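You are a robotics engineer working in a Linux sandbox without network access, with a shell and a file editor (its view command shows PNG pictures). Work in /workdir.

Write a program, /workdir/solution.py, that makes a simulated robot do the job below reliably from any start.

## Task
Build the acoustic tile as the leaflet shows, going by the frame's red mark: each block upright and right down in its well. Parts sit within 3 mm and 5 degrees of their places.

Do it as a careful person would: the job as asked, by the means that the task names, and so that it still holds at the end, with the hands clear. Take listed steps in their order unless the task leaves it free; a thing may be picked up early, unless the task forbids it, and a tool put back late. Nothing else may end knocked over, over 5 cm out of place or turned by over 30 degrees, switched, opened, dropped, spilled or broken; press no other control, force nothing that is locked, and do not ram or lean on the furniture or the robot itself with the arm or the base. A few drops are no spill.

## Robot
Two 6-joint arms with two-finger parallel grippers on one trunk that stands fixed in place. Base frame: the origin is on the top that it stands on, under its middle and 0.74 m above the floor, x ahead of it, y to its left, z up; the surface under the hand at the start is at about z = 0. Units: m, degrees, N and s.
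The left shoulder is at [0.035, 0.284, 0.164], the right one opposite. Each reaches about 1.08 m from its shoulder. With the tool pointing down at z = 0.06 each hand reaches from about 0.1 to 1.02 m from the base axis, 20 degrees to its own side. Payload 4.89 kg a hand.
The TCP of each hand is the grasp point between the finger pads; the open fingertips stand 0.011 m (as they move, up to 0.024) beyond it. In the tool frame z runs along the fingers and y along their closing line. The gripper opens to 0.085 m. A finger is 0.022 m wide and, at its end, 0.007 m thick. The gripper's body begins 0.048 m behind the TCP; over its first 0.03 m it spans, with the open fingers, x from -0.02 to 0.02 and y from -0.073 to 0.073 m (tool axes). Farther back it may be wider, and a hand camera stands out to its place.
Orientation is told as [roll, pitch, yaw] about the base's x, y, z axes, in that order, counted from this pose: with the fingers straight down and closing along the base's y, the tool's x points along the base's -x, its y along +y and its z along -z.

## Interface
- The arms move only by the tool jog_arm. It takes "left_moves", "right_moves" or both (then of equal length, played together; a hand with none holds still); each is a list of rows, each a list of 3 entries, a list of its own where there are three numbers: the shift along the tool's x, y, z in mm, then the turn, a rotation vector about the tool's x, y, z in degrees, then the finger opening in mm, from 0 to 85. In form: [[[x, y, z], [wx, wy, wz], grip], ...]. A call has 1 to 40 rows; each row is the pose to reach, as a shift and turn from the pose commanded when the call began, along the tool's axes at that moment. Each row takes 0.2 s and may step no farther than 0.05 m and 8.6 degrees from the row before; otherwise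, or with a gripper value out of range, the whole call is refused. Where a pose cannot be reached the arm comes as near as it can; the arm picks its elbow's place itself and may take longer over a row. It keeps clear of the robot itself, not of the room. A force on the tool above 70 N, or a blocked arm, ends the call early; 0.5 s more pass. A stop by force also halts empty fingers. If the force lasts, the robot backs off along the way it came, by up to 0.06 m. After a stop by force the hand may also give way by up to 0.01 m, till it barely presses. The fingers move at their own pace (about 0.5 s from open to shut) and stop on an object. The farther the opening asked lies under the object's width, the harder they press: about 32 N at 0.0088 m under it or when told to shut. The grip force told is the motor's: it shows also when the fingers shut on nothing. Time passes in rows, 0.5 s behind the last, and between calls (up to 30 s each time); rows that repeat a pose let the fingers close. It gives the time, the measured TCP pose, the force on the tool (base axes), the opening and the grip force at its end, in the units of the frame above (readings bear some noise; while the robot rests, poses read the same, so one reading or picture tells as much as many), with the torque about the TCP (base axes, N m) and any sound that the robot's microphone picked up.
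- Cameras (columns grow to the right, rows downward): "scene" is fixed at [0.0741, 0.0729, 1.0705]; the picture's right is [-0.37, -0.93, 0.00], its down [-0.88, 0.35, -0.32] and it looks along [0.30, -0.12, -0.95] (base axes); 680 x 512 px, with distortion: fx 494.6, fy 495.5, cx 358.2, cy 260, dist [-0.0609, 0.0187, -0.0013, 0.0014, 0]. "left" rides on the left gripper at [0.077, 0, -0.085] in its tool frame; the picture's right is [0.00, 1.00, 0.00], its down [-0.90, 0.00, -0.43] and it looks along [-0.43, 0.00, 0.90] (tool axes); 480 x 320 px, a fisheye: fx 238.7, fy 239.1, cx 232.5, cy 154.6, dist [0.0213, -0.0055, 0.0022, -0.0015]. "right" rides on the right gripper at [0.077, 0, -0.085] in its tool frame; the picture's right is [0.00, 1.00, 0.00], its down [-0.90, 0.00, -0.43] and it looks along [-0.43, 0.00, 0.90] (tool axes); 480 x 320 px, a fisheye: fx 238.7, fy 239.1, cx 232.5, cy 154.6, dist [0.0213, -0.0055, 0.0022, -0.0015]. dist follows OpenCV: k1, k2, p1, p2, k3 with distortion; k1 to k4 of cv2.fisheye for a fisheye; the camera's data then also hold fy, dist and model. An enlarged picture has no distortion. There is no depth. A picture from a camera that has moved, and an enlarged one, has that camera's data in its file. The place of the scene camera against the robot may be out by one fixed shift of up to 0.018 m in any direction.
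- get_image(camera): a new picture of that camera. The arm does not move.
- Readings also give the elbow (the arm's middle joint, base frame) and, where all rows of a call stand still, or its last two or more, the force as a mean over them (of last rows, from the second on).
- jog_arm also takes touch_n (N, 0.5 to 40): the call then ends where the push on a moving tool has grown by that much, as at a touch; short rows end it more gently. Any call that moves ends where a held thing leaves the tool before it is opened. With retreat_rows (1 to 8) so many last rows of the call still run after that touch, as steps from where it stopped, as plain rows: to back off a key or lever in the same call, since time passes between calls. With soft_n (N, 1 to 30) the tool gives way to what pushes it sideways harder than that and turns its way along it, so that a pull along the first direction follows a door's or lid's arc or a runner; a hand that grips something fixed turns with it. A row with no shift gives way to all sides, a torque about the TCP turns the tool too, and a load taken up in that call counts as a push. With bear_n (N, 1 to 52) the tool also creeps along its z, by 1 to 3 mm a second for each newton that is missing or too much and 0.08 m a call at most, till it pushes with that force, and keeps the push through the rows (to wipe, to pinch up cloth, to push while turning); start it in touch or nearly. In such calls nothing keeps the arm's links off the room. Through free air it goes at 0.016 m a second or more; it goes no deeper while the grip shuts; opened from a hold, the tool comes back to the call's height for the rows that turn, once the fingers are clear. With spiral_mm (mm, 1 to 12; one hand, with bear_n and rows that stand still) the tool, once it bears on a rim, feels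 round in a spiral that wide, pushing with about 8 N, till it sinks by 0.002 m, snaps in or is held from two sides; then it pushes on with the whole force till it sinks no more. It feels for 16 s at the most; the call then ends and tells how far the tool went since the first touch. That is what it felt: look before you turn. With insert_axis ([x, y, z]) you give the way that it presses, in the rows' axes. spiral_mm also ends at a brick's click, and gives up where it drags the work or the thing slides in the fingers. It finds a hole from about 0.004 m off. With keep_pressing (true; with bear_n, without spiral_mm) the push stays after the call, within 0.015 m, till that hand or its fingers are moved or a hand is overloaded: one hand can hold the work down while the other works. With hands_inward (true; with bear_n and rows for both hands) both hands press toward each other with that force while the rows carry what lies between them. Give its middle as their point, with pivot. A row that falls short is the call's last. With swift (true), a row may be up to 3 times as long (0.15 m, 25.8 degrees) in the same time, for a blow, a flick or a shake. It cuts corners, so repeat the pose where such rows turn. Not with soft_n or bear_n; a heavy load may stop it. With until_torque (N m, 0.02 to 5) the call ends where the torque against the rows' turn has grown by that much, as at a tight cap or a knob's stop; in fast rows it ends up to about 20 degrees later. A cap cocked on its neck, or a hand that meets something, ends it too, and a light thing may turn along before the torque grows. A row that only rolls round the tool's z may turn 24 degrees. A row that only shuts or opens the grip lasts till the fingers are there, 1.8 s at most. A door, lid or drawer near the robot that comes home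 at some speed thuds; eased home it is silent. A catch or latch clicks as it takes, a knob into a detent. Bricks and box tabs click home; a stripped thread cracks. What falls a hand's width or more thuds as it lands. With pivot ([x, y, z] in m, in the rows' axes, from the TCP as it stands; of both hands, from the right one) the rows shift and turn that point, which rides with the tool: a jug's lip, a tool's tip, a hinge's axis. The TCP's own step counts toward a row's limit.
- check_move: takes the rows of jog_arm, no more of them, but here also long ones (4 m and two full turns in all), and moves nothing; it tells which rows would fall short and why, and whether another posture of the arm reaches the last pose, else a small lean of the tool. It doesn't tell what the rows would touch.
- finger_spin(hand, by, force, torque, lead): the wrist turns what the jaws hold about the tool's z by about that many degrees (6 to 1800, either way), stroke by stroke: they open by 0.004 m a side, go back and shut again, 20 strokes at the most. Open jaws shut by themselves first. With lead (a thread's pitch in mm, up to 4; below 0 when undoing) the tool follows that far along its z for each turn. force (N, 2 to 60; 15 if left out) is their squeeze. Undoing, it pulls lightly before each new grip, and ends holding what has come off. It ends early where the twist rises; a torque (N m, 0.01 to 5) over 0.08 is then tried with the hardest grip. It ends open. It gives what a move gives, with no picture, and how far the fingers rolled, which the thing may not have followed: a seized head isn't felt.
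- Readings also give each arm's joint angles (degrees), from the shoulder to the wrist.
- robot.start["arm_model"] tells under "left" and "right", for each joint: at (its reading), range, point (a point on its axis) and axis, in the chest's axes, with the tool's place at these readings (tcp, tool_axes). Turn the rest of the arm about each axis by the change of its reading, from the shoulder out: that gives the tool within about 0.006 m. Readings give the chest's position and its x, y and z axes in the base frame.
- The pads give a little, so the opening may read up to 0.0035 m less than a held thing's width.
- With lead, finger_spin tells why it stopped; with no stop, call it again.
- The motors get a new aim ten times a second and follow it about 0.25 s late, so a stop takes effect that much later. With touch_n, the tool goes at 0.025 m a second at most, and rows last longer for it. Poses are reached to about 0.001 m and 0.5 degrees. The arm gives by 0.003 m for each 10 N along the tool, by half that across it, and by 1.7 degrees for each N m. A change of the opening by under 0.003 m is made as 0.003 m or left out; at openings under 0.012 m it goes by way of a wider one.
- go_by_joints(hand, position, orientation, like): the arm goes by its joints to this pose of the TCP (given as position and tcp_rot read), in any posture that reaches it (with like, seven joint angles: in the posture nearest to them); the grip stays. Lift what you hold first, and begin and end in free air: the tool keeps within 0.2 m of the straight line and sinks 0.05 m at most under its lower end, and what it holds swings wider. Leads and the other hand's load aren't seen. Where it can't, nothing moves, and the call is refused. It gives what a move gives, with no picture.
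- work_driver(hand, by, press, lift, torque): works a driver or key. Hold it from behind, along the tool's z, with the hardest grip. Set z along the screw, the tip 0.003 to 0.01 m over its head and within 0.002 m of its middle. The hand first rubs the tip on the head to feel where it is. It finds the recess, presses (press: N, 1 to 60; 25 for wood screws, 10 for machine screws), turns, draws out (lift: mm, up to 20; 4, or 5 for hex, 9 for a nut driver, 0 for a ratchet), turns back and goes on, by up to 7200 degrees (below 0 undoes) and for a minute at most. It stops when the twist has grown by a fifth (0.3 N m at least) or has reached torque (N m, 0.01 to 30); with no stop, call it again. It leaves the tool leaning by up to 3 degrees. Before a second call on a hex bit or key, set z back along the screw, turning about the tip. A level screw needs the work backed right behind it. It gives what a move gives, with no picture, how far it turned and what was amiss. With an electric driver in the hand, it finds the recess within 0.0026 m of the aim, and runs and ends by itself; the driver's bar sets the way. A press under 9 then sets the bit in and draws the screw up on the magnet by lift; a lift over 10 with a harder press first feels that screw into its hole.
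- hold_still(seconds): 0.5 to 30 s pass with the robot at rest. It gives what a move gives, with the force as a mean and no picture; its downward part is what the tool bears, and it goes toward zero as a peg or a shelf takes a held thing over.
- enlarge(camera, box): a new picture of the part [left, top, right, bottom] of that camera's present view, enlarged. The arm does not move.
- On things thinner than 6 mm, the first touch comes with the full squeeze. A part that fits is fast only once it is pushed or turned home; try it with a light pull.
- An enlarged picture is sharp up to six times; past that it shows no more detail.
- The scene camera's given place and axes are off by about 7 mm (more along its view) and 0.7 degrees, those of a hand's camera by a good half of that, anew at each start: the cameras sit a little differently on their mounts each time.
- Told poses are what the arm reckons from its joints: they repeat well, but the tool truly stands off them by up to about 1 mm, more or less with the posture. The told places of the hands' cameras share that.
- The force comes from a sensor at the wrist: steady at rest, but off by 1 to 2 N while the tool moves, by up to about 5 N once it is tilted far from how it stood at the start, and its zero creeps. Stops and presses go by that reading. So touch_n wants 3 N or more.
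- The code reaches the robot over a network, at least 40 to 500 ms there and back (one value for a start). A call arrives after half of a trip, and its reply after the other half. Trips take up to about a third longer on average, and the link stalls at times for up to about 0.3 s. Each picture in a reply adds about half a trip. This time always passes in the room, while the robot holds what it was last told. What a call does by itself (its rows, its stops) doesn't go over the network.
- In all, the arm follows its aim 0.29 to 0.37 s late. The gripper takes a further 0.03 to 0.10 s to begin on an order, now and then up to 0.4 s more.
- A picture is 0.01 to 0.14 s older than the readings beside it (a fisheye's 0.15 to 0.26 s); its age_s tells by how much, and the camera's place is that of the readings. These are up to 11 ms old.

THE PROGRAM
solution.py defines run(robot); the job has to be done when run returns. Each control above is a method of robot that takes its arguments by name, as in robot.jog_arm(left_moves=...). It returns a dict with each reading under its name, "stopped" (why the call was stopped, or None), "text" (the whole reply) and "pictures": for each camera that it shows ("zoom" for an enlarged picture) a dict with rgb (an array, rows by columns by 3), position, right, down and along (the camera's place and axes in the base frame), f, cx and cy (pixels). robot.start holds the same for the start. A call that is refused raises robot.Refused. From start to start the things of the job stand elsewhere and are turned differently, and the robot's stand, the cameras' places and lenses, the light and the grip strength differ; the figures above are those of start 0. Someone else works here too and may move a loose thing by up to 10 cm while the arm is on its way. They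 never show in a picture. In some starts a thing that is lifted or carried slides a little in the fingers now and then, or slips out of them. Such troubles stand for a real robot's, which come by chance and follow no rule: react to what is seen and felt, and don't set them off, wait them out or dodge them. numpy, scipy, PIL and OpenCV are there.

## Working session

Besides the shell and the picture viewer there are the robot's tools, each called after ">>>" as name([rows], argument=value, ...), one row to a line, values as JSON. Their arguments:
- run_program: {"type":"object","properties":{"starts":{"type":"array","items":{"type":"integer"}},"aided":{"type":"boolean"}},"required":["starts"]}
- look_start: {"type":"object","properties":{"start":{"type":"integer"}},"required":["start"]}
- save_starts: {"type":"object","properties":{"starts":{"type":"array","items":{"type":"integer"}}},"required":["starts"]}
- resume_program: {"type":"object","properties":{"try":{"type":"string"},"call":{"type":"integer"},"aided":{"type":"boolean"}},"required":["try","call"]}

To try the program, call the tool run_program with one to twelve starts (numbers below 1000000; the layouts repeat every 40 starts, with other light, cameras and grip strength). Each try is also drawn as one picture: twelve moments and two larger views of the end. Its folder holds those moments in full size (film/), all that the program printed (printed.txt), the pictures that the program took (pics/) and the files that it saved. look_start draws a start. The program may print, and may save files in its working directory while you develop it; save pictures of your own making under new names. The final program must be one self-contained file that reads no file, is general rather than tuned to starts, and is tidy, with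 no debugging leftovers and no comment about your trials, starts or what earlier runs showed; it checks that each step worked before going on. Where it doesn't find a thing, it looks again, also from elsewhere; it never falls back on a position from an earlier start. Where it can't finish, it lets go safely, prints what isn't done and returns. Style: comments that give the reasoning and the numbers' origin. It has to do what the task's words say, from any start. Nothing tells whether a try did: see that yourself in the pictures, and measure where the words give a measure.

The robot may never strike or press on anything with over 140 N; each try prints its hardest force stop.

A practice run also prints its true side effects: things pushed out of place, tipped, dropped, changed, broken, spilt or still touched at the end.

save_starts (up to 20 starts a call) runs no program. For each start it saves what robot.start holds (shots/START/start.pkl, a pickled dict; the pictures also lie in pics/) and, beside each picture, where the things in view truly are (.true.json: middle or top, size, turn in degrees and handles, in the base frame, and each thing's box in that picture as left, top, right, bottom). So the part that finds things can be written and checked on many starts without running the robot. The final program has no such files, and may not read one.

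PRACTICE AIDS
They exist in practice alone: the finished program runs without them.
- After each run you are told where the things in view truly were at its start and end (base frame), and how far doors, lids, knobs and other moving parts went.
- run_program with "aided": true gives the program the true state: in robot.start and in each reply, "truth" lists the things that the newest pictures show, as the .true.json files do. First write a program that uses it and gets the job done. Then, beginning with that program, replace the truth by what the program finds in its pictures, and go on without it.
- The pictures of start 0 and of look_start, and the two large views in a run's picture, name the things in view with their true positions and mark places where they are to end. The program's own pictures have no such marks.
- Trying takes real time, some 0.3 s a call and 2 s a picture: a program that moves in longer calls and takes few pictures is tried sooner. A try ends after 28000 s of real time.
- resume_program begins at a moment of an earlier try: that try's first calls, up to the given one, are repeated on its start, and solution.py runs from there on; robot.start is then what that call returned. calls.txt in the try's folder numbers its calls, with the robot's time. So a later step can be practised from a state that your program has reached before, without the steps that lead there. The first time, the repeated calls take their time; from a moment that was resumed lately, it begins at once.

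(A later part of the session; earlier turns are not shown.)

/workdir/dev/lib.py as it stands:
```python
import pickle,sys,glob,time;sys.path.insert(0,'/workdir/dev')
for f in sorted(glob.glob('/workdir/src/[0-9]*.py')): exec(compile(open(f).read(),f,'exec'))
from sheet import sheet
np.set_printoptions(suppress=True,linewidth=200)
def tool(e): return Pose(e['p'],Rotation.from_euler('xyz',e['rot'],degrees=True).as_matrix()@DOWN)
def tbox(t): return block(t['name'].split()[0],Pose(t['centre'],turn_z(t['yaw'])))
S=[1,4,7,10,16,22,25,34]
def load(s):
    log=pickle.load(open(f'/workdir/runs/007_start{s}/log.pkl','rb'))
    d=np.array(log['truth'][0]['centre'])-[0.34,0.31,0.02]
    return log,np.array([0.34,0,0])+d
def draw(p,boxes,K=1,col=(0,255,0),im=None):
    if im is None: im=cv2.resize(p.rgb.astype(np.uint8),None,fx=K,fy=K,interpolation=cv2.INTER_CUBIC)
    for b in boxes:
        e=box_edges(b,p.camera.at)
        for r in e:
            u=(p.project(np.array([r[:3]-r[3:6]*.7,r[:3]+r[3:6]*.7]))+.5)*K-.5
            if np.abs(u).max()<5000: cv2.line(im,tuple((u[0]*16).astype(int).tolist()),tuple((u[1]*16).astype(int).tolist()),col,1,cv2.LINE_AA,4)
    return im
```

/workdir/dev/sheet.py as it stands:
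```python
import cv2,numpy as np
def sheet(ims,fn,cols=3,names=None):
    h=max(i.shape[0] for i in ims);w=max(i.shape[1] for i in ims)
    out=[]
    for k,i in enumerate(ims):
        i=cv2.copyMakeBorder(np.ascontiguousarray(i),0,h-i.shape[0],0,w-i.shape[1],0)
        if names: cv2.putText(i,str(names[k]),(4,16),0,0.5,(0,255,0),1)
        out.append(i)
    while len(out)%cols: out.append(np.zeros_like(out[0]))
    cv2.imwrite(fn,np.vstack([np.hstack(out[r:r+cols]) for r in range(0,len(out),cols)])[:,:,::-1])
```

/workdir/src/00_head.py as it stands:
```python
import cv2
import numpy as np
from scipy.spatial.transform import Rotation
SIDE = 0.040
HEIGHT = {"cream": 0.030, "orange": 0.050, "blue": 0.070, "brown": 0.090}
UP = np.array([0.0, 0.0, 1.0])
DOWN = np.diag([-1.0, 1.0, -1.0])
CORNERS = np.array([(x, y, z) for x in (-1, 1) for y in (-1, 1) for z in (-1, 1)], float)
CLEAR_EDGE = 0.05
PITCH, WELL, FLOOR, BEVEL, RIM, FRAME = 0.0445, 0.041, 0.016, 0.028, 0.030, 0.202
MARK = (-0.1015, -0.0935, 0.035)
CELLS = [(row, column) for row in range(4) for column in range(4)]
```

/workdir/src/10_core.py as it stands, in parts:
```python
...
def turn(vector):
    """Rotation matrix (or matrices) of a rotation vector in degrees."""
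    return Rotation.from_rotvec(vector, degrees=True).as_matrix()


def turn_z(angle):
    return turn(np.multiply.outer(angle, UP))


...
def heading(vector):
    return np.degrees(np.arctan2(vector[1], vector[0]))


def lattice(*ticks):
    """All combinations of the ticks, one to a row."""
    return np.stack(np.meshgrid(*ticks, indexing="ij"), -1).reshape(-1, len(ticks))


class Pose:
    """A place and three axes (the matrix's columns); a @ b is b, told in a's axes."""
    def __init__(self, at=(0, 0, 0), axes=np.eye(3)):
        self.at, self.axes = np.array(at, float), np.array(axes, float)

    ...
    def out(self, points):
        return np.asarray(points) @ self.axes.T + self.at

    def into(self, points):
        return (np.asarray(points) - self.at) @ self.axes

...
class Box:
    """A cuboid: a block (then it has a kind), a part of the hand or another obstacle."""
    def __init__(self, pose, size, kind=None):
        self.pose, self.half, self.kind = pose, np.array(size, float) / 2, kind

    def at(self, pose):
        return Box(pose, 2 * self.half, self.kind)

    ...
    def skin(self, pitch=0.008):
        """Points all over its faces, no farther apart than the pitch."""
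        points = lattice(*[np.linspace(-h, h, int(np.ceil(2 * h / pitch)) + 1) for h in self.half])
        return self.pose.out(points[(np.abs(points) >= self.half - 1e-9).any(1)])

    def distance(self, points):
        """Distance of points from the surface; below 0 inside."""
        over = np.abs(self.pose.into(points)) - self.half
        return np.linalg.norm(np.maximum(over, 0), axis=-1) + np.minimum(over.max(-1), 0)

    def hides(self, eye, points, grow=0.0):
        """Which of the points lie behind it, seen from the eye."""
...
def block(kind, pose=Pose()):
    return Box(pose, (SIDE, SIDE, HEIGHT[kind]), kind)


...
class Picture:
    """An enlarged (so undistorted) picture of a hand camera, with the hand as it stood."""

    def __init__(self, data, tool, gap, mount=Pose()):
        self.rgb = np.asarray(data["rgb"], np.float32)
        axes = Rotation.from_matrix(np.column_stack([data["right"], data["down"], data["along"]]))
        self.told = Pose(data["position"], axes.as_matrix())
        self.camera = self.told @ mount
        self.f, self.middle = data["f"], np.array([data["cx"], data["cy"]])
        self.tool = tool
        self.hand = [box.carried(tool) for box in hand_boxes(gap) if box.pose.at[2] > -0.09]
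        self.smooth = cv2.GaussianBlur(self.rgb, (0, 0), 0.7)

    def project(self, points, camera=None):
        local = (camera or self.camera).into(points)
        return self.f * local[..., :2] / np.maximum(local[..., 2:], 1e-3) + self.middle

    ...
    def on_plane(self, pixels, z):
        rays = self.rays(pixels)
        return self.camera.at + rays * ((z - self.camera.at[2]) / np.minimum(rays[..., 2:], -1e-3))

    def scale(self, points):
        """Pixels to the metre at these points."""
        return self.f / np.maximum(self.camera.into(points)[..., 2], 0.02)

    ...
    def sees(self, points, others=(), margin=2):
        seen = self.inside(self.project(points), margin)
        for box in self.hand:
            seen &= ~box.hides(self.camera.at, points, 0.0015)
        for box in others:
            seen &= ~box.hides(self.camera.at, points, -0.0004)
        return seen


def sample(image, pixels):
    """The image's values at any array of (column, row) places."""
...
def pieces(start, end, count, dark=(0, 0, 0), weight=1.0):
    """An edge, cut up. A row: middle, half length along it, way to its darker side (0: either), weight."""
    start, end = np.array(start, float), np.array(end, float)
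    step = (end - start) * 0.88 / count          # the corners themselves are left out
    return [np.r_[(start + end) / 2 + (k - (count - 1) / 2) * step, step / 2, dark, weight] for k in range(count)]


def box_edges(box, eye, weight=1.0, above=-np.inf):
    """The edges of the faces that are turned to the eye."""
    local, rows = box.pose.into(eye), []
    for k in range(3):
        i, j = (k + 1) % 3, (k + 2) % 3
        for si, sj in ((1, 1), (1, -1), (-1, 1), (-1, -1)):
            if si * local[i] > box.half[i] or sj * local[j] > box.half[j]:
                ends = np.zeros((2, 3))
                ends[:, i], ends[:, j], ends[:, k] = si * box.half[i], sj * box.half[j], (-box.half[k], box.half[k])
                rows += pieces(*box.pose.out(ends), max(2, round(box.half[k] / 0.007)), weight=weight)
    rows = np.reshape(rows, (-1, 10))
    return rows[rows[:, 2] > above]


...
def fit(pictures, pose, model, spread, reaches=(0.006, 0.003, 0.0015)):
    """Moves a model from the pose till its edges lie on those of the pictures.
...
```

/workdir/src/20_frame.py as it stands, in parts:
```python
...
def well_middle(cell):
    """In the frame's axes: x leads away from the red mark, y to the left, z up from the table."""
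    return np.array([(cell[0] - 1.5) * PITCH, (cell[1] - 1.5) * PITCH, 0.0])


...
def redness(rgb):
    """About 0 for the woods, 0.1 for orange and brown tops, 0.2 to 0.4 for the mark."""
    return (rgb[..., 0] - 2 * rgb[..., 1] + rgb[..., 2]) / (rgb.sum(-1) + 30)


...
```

View /tmp/a.png

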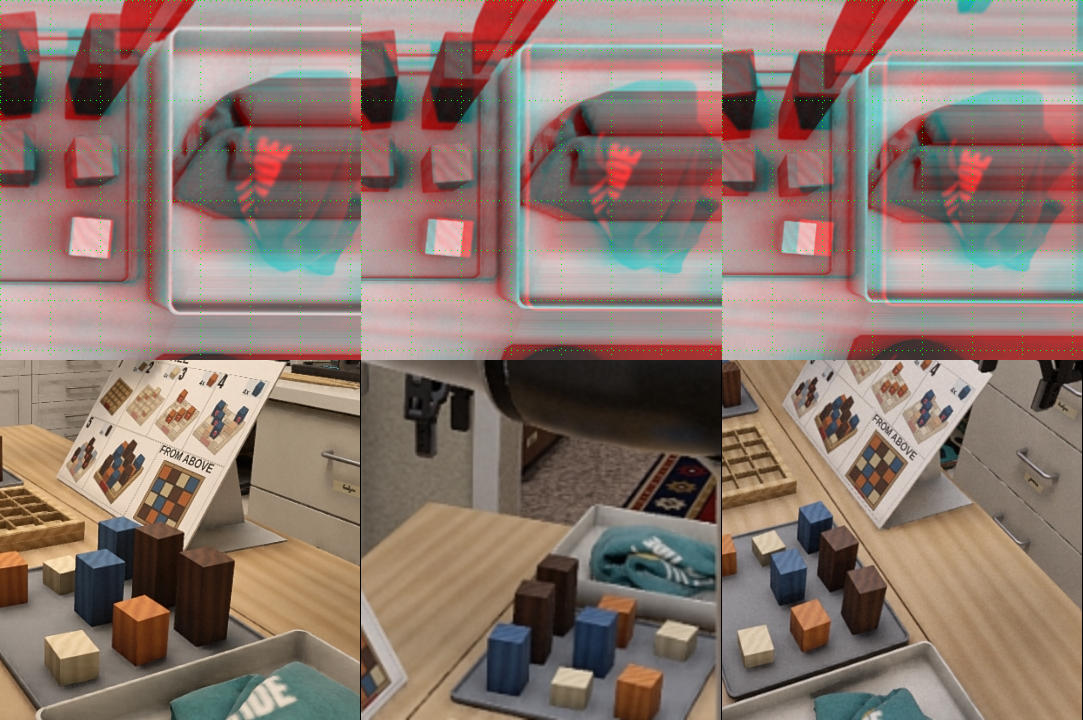

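View /tmp/r.png

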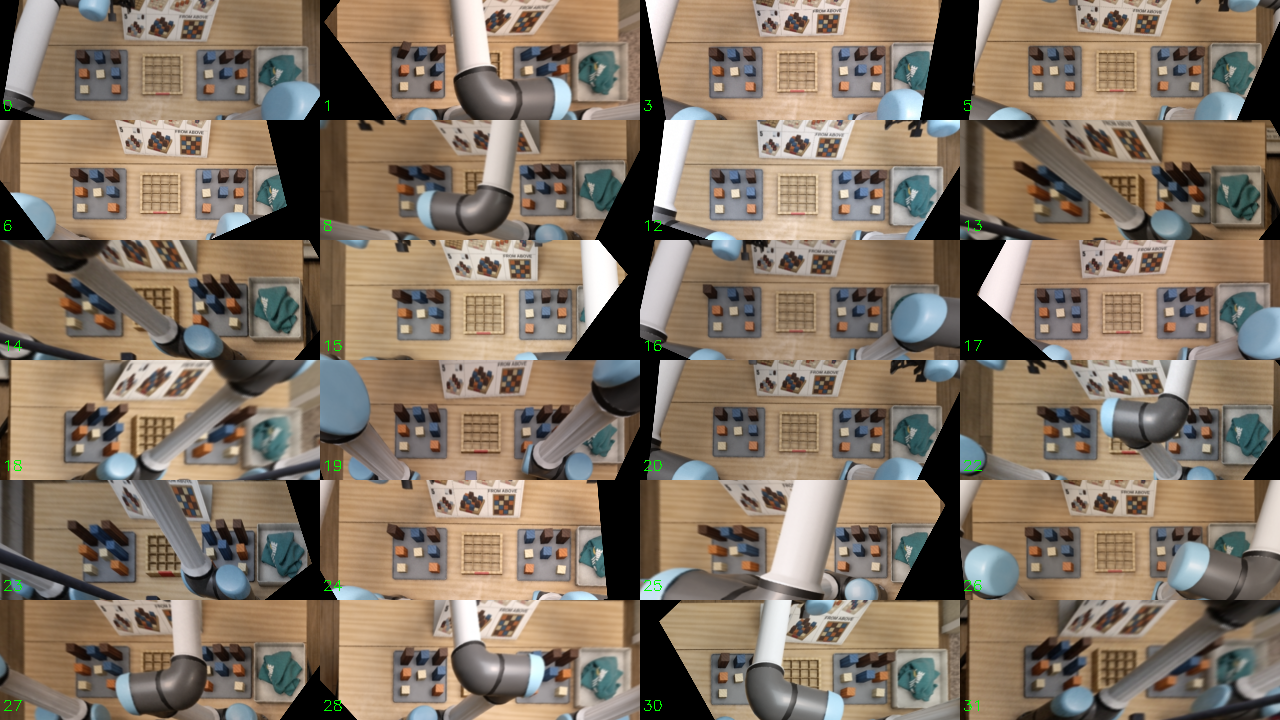

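```bash
cd /workdir; cat >> src/00_head.py <<'E'
PALETTE = {
    "cream": [(-0.09, -0.12, 0.15), (-0.08, -0.11, -0.15), (-0.045, -0.06, -0.65)],
    "orange": [(0.16, 0.0, 0.0), (0.30, 0.18, -0.3), (0.42, 0.20, -1.2)],
    "blue": [(-0.33, -0.47, -0.3), (-0.45, -0.57, -0.5), (-0.33, -0.49, -1.4)],
    "brown": [(0.08, -0.14, -0.65), (0.20, -0.08, -1.6), (0.10, -0.13, -2.1)],
    "pale": [(-0.14, -0.25, 0.2), (-0.13, -0.24, -0.15), (-0.7, -0.3, -0.7)],
    "other": [(0.01, 0.0, 0.0), (0.02, 0.02, -0.6), (0.12, 0.20, -1.2), (-0.18, -0.37, -0.4),
              (-0.15, -0.30, -0.7), (-0.16, -0.34, -1.1), (-0.06, -0.18, -2.2), (-0.06, -0.18, -1.2), (0.45, -0.25, -0.3)]}
EASED = 0.0004
TRAY = 0.005
PANEL = 0.09
from functools import cached_property
E
python3 - <<'E'
s=open('/workdir/src/10_core.py').read()
s=s.replace('''    def __init__(self, data, tool, gap, mount=Pose()):
        self.rgb = np.asarray(data["rgb"], np.float32)
''','''    def __init__(self, data, tool, gap, mount=Pose(), wood=WOOD):
        self.rgb, self.wood = np.asarray(data["rgb"], np.float32), np.asarray(wood, np.float32)
''')
s=s.replace('''    def project(self, points, camera=None):''','''    @cached_property
    def colours(self):
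        """For each name of the palette, how likely each pixel shows it."""
        log = np.log(cv2.GaussianBlur(self.rgb, (0, 0), 1.2) + 6) - np.log(self.wood + 6)
        grey = self.smooth.mean(2) + 6
        tones = log[..., 0] - log[..., 1], log[..., 1] - log[..., 2], np.log(grey / np.percentile(grey, 75))
        # Light and shade change the brightness about seven times as much as the hue.
        apart = np.array([np.min([(tones[0] - a) ** 2 + (tones[1] - b) ** 2 + ((tones[2] - c) / 7) ** 2
                                  for a, b, c in shades], 0) for shades in PALETTE.values()])
        likely = np.exp((apart.min(0) - apart) / 0.004)
        return dict(zip(PALETTE, likely / likely.sum(0)))

    @cached_property
    def edge_maps(self):
        """For 12 directions of the normal: 0 to 1, how clear an edge passes within two pixels."""
        dx, dy = (cv2.Sobel(self.smooth, cv2.CV_32F, *d, scale=0.25) / (self.smooth + 25) for d in ((1, 0), (0, 1)))
        xx, yy, xy = (dx * dx).mean(2), (dy * dy).mean(2), (dx * dy).mean(2)
        strength, way = np.minimum(np.sqrt(xx + yy) / (3 * CLEAR_EDGE), 1), np.arctan2(2 * xy, xx - yy) / 2
        return np.array([cv2.blur(cv2.dilate(strength * (np.abs(np.cos(way - k * np.pi / 12)) > 0.95),
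                                             np.ones((3, 3))), (3, 3)) for k in range(12)])

    @cached_property
    def clear_of_hand(self):
        mask = np.ones(self.rgb.shape[:2], np.uint8)
        for box in self.hand:
            cv2.fillConvexPoly(mask, cv2.convexHull(np.clip(self.project(box.corners()), -5e3, 5e3).astype(np.int32)), 0)
        mask[[0, -1]] = mask[:, [0, -1]] = 0          # so that what lies outside reads as unseen
        return mask.astype(np.float32)

    def project(self, points, camera=None):''')
s=s.replace('''    local, rows = box.pose.into(eye), []
''','''    local, half, rows = box.pose.into(eye), box.half - EASED, []
''')
s=s.replace('''            if si * local[i] > box.half[i] or sj * local[j] > box.half[j]:
                ends = np.zeros((2, 3))
                ends[:, i], ends[:, j], ends[:, k] = si * box.half[i], sj * box.half[j], (-box.half[k], box.half[k])
                rows += pieces(*box.pose.out(ends), max(2, round(box.half[k] / 0.007)), weight=weight)''','''            if si * local[i] > half[i] or sj * local[j] > half[j]:
                ends = np.zeros((2, 3))
                ends[:, i], ends[:, j], ends[:, k] = si * half[i], sj * half[j], (-half[k], half[k])
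                rows += pieces(*box.pose.out(ends), round(half[k] / 0.007), weight=weight)''')
s=s.replace("box.hides(self.camera.at, points, -0.0004)","box.hides(self.camera.at, points, -2 * EASED)")
open('/workdir/src/10_core.py','w').write(s)
E
echo "WOOD = (180, 150, 110)" >> src/00_head.py
cat > src/30_blocks.py <<'E'
# ---------------------------------------------------------------- blocks and obstacles

def colour_share(pictures, box, others=()):
    """How much of the block's visible faces has its colour, and how much of them is visible."""
    shares, facing = [], 0
    for picture in pictures:
        eye = box.pose.into(picture.camera.at)
        faces = [lattice(*[[np.sign(eye[k])] if i == k else np.linspace(-0.7, 0.7, 4) for i in range(3)])
                 for k in range(3) if abs(eye[k]) - box.half[k] > 0.12 * np.linalg.norm(eye)]
        points = box.pose.out(np.reshape(faces, (-1, 3)) * box.half)
        facing = max(facing, len(points))
        shares.append(sample(picture.colours[box.kind], picture.project(points[picture.sees(points, others)])))
    seen = np.concatenate(shares)
    return seen.sum() / max(len(seen), 1), max(len(share) for share in shares) / max(facing, 1)


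def fit_block(pictures, box, others, spread, reaches=(0.006, 0.003, 0.0015)):
    """The block fitted to the pictures, and 0 to 1 how well they bear it out."""
    shape = block(box.kind)
    pose, share, seen = fit(pictures, box.pose, lambda pose, p: (box_edges(shape, pose.into(p.camera.at)), others),
                            spread, reaches)
    colour, visible = colour_share(pictures, box.at(pose), others)
    # A block shows 12 pieces of edge from straight above and up to 36 from the side.
    return box.at(pose), share * min(1, colour / 0.6) * (seen >= 9 and visible > 0.3)


def best_poses(pictures, kind, places, turns, count):
    """Tries a block at all the places in all the turns; gives the few that look best, well apart."""
    half = block(kind).half
    agree, views = np.ones(len(places)), np.zeros(len(places))
    for picture in pictures:
        # Whichever way a block is turned, its outline holds a disc of 15 mm radius round its middle.
        pixels = picture.project(places)
        disc = pixels[:, None] + 0.010 * picture.scale(places)[:, None, None] * lattice([-1, 0, 1], [-1, 0, 1])
        seen = sample(picture.clear_of_hand, pixels) > 0.5
        agree *= np.where(seen, 0.15 + 0.85 * sample(picture.colours[kind], disc).mean(1), 0.7)
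        views += seen
    ranked = np.argsort(-agree * (views > 0))[:150000 // len(turns)]
    places = places[ranked[(agree[ranked] ** (1 / len(pictures)) > 0.45) & (views[ranked] > 0)]]
    if not len(places):
        return []
    signs = np.array([np.roll((0, a, b), k) for k in range(3) for a in (-1, 1) for b in (-1, 1)], np.float32)
    ways = (signs == 0).astype(np.float32)
    total, counted = np.zeros((2, len(places), len(turns)))
    for picture in pictures:
        middles = picture.camera.into(places).astype(np.float32)
        for t, axes in enumerate((picture.camera.axes.T @ turns).astype(np.float32)):
            shown = ((-middles @ axes)[:, None] * signs > half).any(2)
            ends = middles[:, None, None] + (((signs[:, None] + ways[:, None] * np.array([[-0.6], [0], [0.6]])) * half) @ axes.T)
            pixels = picture.f * ends[..., :2] / np.maximum(ends[..., 2:], 1e-3) + picture.middle
            run = pixels[:, :, 2] - pixels[:, :, 0]
            normal = np.round(np.arctan2(run[..., 0], -run[..., 1]) * 12 / np.pi).astype(int)[..., None] % 12
            column, row = np.moveaxis(np.clip(pixels + 0.5, 0, np.array(picture.rgb.shape[1::-1]) - 1).astype(int), -1, 0)
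            weight = picture.clear_of_hand[row, column] * shown[..., None]
            total[:, t] += (picture.edge_maps[normal, row, column] * weight).sum((1, 2))
            counted[:, t] += weight.sum((1, 2))
    score, chosen = total / (counted + 4), []
    while len(chosen) < count and score.max() > 0.25:
        p, t = np.unravel_index(score.argmax(), score.shape)
        chosen.append(block(kind, Pose(places[p], turns[t])))
        alike = np.einsum("tij,ij->t", turns, turns[t]) > 1 + 2 * np.cos(np.radians(22))
        score[np.ix_(np.linalg.norm(places - places[p], axis=1) < 0.011, alike)] = 0
        score[np.linalg.norm(places - places[p], axis=1) < 0.025] *= 0.93     # give other spots their turn
    return chosen


def overlap(a, b, depth=0.004):
    return np.linalg.norm(a.pose.at - b.pose.at) < np.linalg.norm(a.half) + np.linalg.norm(b.half) and (
        b.distance(a.skin()).min() < -depth or b.distance(a.pose.at) < 0)


def find_blocks(pictures, kinds, middle, radius, known, solids=(), way="upright"):
    """Blocks within the radius that the known ones don't account for. They are looked for "upright" or
    "lying" on the table or a tray, or "anyhow" (fallen on something: that takes two views or more)."""
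    ticks, fitted = np.arange(-radius, radius, 0.004), []
    ground = np.c_[lattice(ticks, ticks) + middle[:2], np.zeros(len(ticks) ** 2)]
    spread = (0.01, 0.01, 0.002, 0, 0, 10)
    for kind in kinds:
        if way == "upright":
            places, turns = ground + (HEIGHT[kind] + TRAY) / 2 * UP, turn_z(np.arange(0, 90, 10))
        elif way == "lying":
            places, turns = ground + (SIDE + TRAY) / 2 * UP, turn_z(np.arange(0, 180, 10)) @ turn((0, 90, 0))
        else:
            places = np.concatenate([ground + z * UP for z in np.arange(0.02, 0.13, 0.005)])
            turns = np.array([turn(tilt * turn_z(toward)[:, 0]) @ turn_z(spin) for tilt in range(0, 91, 15)
                              for toward in np.linspace(0, 360, 1 + int(24 * np.sin(np.radians(tilt))), False)
                              for spin in toward + np.arange(0, 90, 15)])
            spread = (0.01, 0.01, 0.01, 15, 15, 15)
        for box in list(known) + list(solids):
            near = np.abs(places - box.pose.at).max(1) < np.linalg.norm(box.half) + 0.012
            near[near] = box.distance(places[near]) < (0.012 if box.kind else -0.002)
            places = places[~near]
        fitted += [fit_block(pictures, guess, known, spread)
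                   for guess in best_poses(pictures, kind, places, turns, 24 if way == "anyhow" or radius > 0.1 else 10)]
    found = []
    # Blocks may hide each other, so those that look half right are judged again behind the surer ones.
    for box, merit in sorted(fitted, key=lambda pair: -pair[1]):
        if merit > 0.35 and not any(overlap(box, other) for other in found + list(known)):
            box, merit = fit_block(pictures, box, found + list(known), spread, (0.003, 0.0015))
            if merit > SURE and box.corners()[:, 2].min() > -0.006:
                found.append(box)
    return found


def find_clutter(picture):
    """Big pale things on the table, like the tub, as boxes. The tub's rim is 45 to 50 mm high."""
    pale = (picture.colours["pale"] > 0.5) & (picture.clear_of_hand > 0)
    pale = cv2.morphologyEx(pale.astype(np.uint8), cv2.MORPH_OPEN, np.ones((3, 3)))
    count, labels, stats, _ = cv2.connectedComponentsWithStats(cv2.morphologyEx(pale, cv2.MORPH_CLOSE, np.ones((5, 5))))
    boxes = []
    for k in 1 + np.flatnonzero(stats[1:, 4] > 2500):
        points = picture.on_plane(np.argwhere(labels == k)[:, ::-1], 0.045)[:, :2]
        points = points[np.linalg.norm(points - picture.camera.at[:2], axis=1) < 0.45]
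        if len(points) > 2000:
            middle, size, yaw = cv2.minAreaRect(points.astype(np.float32))
            boxes.append(Box(Pose(middle + (0.0275,), turn_z(yaw)), size + (0.055,)))
    return boxes


# ---------------------------------------------------------------- the leaflet

def read_panel(picture, corners):
    """Reads a four-cornered patch as the frame from above. Gives the kind for each well, and the corners
    in the frame's order; None unless it shows 16 plain fields, four of each colour, and one red mark."""
    square = np.float32([(-1, -1), (1, -1), (1, 1), (-1, 1)]) * FRAME / 2

    def colours_at(points, corners):
        mapping = cv2.getPerspectiveTransform(square, np.float32(corners))
        return sample(picture.smooth, cv2.perspectiveTransform(np.float32(points).reshape(1, -1, 2), mapping)[0])

    bar = lattice(np.linspace(MARK[0] + 0.002, MARK[1], 4), np.linspace(-0.025, 0.025, 8))
    red = [redness(colours_at(bar, np.roll(corners, k, 0))).mean() for k in range(4)]
    corners = np.roll(corners, np.argmax(red), 0)
    spots = lattice(*[np.linspace(-0.01, 0.01, 4)] * 2)
    fields = np.log([colours_at(well_middle(cell)[:2] + spots, corners) + 10 for cell in CELLS])
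    tone, left, kinds = np.median(fields, 1), list(range(16)), {}
    # By rank, so that the light and the camera's cast don't matter: the bluest four are blue, the
    # darkest of the rest brown, the reddest of the rest orange.
    for kind, trait in (("blue", (-1, 0, 1)), ("brown", (-1, -1, 0)), ("orange", (1, 0, -1)), ("cream", (1, 1, 1))):
        left.sort(key=lambda k: -tone[k] @ trait)
        kinds[kind], left = left[:4], left[4:]
    typical = {kind: np.median(tone[members], 0) for kind, members in kinds.items()}
    apart = min(np.linalg.norm(a - b) for a, b in combinations(typical.values(), 2))
    stray = max(np.linalg.norm(fields[k] - typical[kind], axis=1).mean() for kind in kinds for k in kinds[kind])
    if apart < 0.3 or stray > 0.45 * apart or np.diff(np.sort(red))[-1] < 0.05:
        return None
    return {CELLS[k]: kind for kind in kinds for k in kinds[kind]}, corners


def find_plan(picture):
    """Looks for the leaflet's view from above among the drawings, which are holes in the white paper."""
    rgb = picture.smooth / picture.wood * WOOD
    paper = (rgb.min(2) > 0.72 * rgb.max(2)) & (rgb.mean(2) > 0.6 * np.percentile(rgb.mean(2), 75))
    ink = cv2.morphologyEx((~paper).astype(np.uint8), cv2.MORPH_CLOSE, np.ones((2, 2)), anchor=(0, 0))
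    for size in (3, 5, 9):                            # opening takes off the ruled lines and the letters
        outlines, _ = cv2.findContours(cv2.morphologyEx(ink, cv2.MORPH_OPEN, np.ones((size, size))),
                                       cv2.RETR_LIST, cv2.CHAIN_APPROX_SIMPLE)
        for outline in outlines:
            hull = cv2.convexHull(outline, clockwise=True)
            if cv2.contourArea(outline) > 900 and len(hull) >= 4:
                corners = cv2.approxPolyN(hull, 4).reshape(-1, 2).astype(np.float32)
                if len(corners) == 4 and cv2.contourArea(hull) > 0.88 * cv2.contourArea(corners):
                    # The frame's corners run anticlockwise from above; rows grow downward in a picture.
                    plan = read_panel(picture, corners[::-1] if cv2.contourArea(corners, True) > 0 else corners)
                    if plan:
                        return plan
    return None
E
cat >> src/00_head.py <<'E'
from itertools import combinations
SURE = 0.62
E
cat > dev/t9.py <<'E'
exec(open('/workdir/dev/lib.py').read())
M,rows=pickle.load(open('dev/mounts.pkl','rb'))
def pic(log,s,n):
    side='right' if n[0]=='r' else 'left';e=log[n]
    return Picture(e['pic'],tool(e),0.058 if 'hover' in n else 0.085,Pose(*M[s,side]),M[s,side,'w'])
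for s in S:
    log,c=load(s)
    pl=find_plan(pic(log,s,'leaf'))
    print(s,'plan',pl and ' '.join(''.join(pl[0][i,j][:2] for j in range(4)) for i in range(4)),pl and pl[1].round().tolist())
    for n in ('left_survey','right_survey','left_tray','right_tray','right_hover','mid'):
        p=pic(log,s,n);t=time.time()
        F=find_blocks([p],HEIGHT,p.tool.at,0.25,[],[Box(Pose(c+RIM/2*UP),(FRAME,FRAME,RIM))]);dt=time.time()-t
        T=[tbox(t) for t in log[n]['truth'] if 'block' in t['name']]
        errs=[];false=[]
        for f in F:
            d=[np.linalg.norm(f.pose.at-b.pose.at) if b.kind==f.kind else 1 for b in T];k=np.argmin(d)
            if d[k]>0.006: false.append((f.kind,f.pose.at.round(3),round(fit_block([p],f,[],(.001,.001,0,0,0,1))[1],2)))
            else: errs.append((d[k]*1000,abs((heading(f.pose.axes[:,0])-heading(T[k].pose.axes[:,0])+45)%90-45),fit_block([p],f,[o for o in F if o is not f],(.001,.001,0,0,0,1))[1]))
        errs=np.array(errs)
        miss=[(b.kind,(b.pose.at-c).round(2)[:2].tolist()) for b in T if np.abs(b.pose.at-p.tool.at)[:2].max()<0.24 and p.sees(b.corners()[1::2],[o for o in T if o is not b]).all() and not any(np.linalg.norm(f.pose.at-b.pose.at)<0.006 for f in F)]
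        print('   ',n,len(errs),errs.max(0).round(1)[:2],errs[:,2].min().round(2),'FALSE' if false else '',false,'MISS' if miss else '',miss,round(dt,1))
E
python3 dev/t9.py
```

```text
1 plan crblorbr brorblcr orbrcrbl blcrbror [[104.0, 194.0], [108.0, 246.0], [157.0, 244.0], [154.0, 193.0]]
    left_survey 8 [5.6 3.6] 0.83  []  [] 1.0
    right_survey 8 [3.4 1.4] 0.83  []  [] 1.2
    left_tray 8 [3.1 1.8] 0.89  []  [] 0.8
    right_tray 8 [2.4 0.9] 0.9  []  [] 1.0
    right_hover 6 [2.2 1.3] 0.93  []  [] 0.6
    mid 6 [4.6 1.5] 0.88  []  [] 1.0
4 plan crblorbr brorblcr orbrcrbl blcrbror [[79.0, 194.0], [82.0, 246.0], [133.0, 248.0], [133.0, 194.0]]
    left_survey 8 [3.2 2.3] 0.83  []  [] 0.9
    right_survey 8 [5.  0.7] 0.92  []  [] 1.0
    left_tray 8 [1.6 1.3] 0.9  []  [] 0.8
    right_tray 8 [2.  1.4] 0.87  []  [] 0.8
    right_hover 6 [1.9 1.1] 0.96  []  [] 0.6
    mid 5 [2.3 2.4] 0.79  []  [] 0.9
7 plan crblorbr brorblcr orbrcrbl blcrbror [[138.0, 192.0], [139.0, 244.0], [189.0, 244.0], [189.0, 192.0]]
    left_survey 8 [3.9 2.2] 0.84  []  [] 1.0
    right_survey 8 [3.8 0.7] 0.89  []  [] 0.9
    left_tray 8 [3.  1.6] 0.9  []  [] 0.7
    right_tray 8 [3.7 1.2] 0.93  []  [] 0.9
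    right_hover 6 [1.7 0.6] 0.92  []  [] 0.6
    mid 5 [3. 1.] 0.88  []  [] 1.0
10 plan crblorbr brorblcr orbrcrbl blcrbror [[136.0, 201.0], [137.0, 250.0], [185.0, 250.0], [185.0, 201.0]]
    left_survey 8 [4.2 1.6] 0.85  []  [] 0.8
    right_survey 8 [4.4 1.4] 0.83  []  [] 0.8
    left_tray 8 [4.4 1.6] 0.87  []  [] 0.7
    right_tray 8 [5.1 1.3] 0.87  []  [] 0.7
    right_hover 6 [2.5 1.2] 0.96  []  [] 0.5
    mid 3 [4.6 0.6] 0.92 FALSE [('cream', array([0.553, 0.188, 0.017]), np.float64(0.71)), ('blue', array([0.426, 0.284, 0.038]), np.float64(0.44))]  [] 1.0
16 plan crblorbr brorblcr orbrcrbl blcrbror [[113.0, 196.0], [115.0, 247.0], [164.0, 247.0], [164.0, 196.0]]
    left_survey 8 [3.4 1.7] 0.89  []  [] 0.8
    right_survey 8 [3.5 1.5] 0.8  []  [] 0.9
    left_tray 8 [5.5 1.6] 0.91  []  [] 0.8
    right_tray 8 [2.1 0.6] 0.9  []  [] 0.7
    right_hover 6 [1.3 0.9] 0.97  []  [] 0.5
    mid 3 [3.7 0.6] 0.89  []  [] 1.0
22 plan crblorbr brorblcr orbrcrbl blcrbror [[122.0, 197.0], [125.0, 247.0], [172.0, 247.0], [170.0, 197.0]]
    left_survey 8 [3.5 2.2] 0.92  []  [] 0.8
    right_survey 8 [3.9 1.1] 0.8  []  [] 0.9
    left_tray 8 [2.2 1.3] 0.95  []  [] 0.8
    right_tray 8 [2.2 1.6] 0.87  []  [] 0.8
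    right_hover 6 [1.6 1.2] 0.88  []  [] 0.5
    mid 3 [3.8 1.6] 0.94  []  [] 1.0
25 plan crblorbr brorblcr orbrcrbl blcrbror [[106.0, 174.0], [111.0, 233.0], [164.0, 231.0], [162.0, 174.0]]
    left_survey 8 [3.5 1.6] 0.83  []  [] 0.8
    right_survey 8 [3.6 1.9] 0.83  []  [] 0.9
    left_tray 8 [3.  1.4] 0.84 FALSE [('cream', array([0.529, 0.118, 0.017]), np.float64(0.79))]  [] 0.8
    right_tray 8 [1.9 0.9] 0.89  []  [] 0.8
    right_hover 6 [1.7 0.8] 0.85  []  [] 0.8
    mid 5 [2.6 3.8] 0.83  []  [] 0.9
34 plan crblorbr brorblcr orbrcrbl blcrbror [[59.0, 172.0], [64.0, 232.0], [121.0, 232.0], [118.0, 172.0]]
    left_survey 8 [3.6 2.6] 0.83  []  [] 0.9
    right_survey 8 [5.2 1.9] 0.89  []  [] 1.1
    left_tray 8 [2.2 1.3] 0.93  []  [] 0.9
    right_tray 8 [3.7 0.5] 0.84  []  [] 0.9
    right_hover 6 [2.1 1. ] 0.96  []  [] 0.9
    mid 5 [2.6 1. ] 0.79  []  [] 1.0
```

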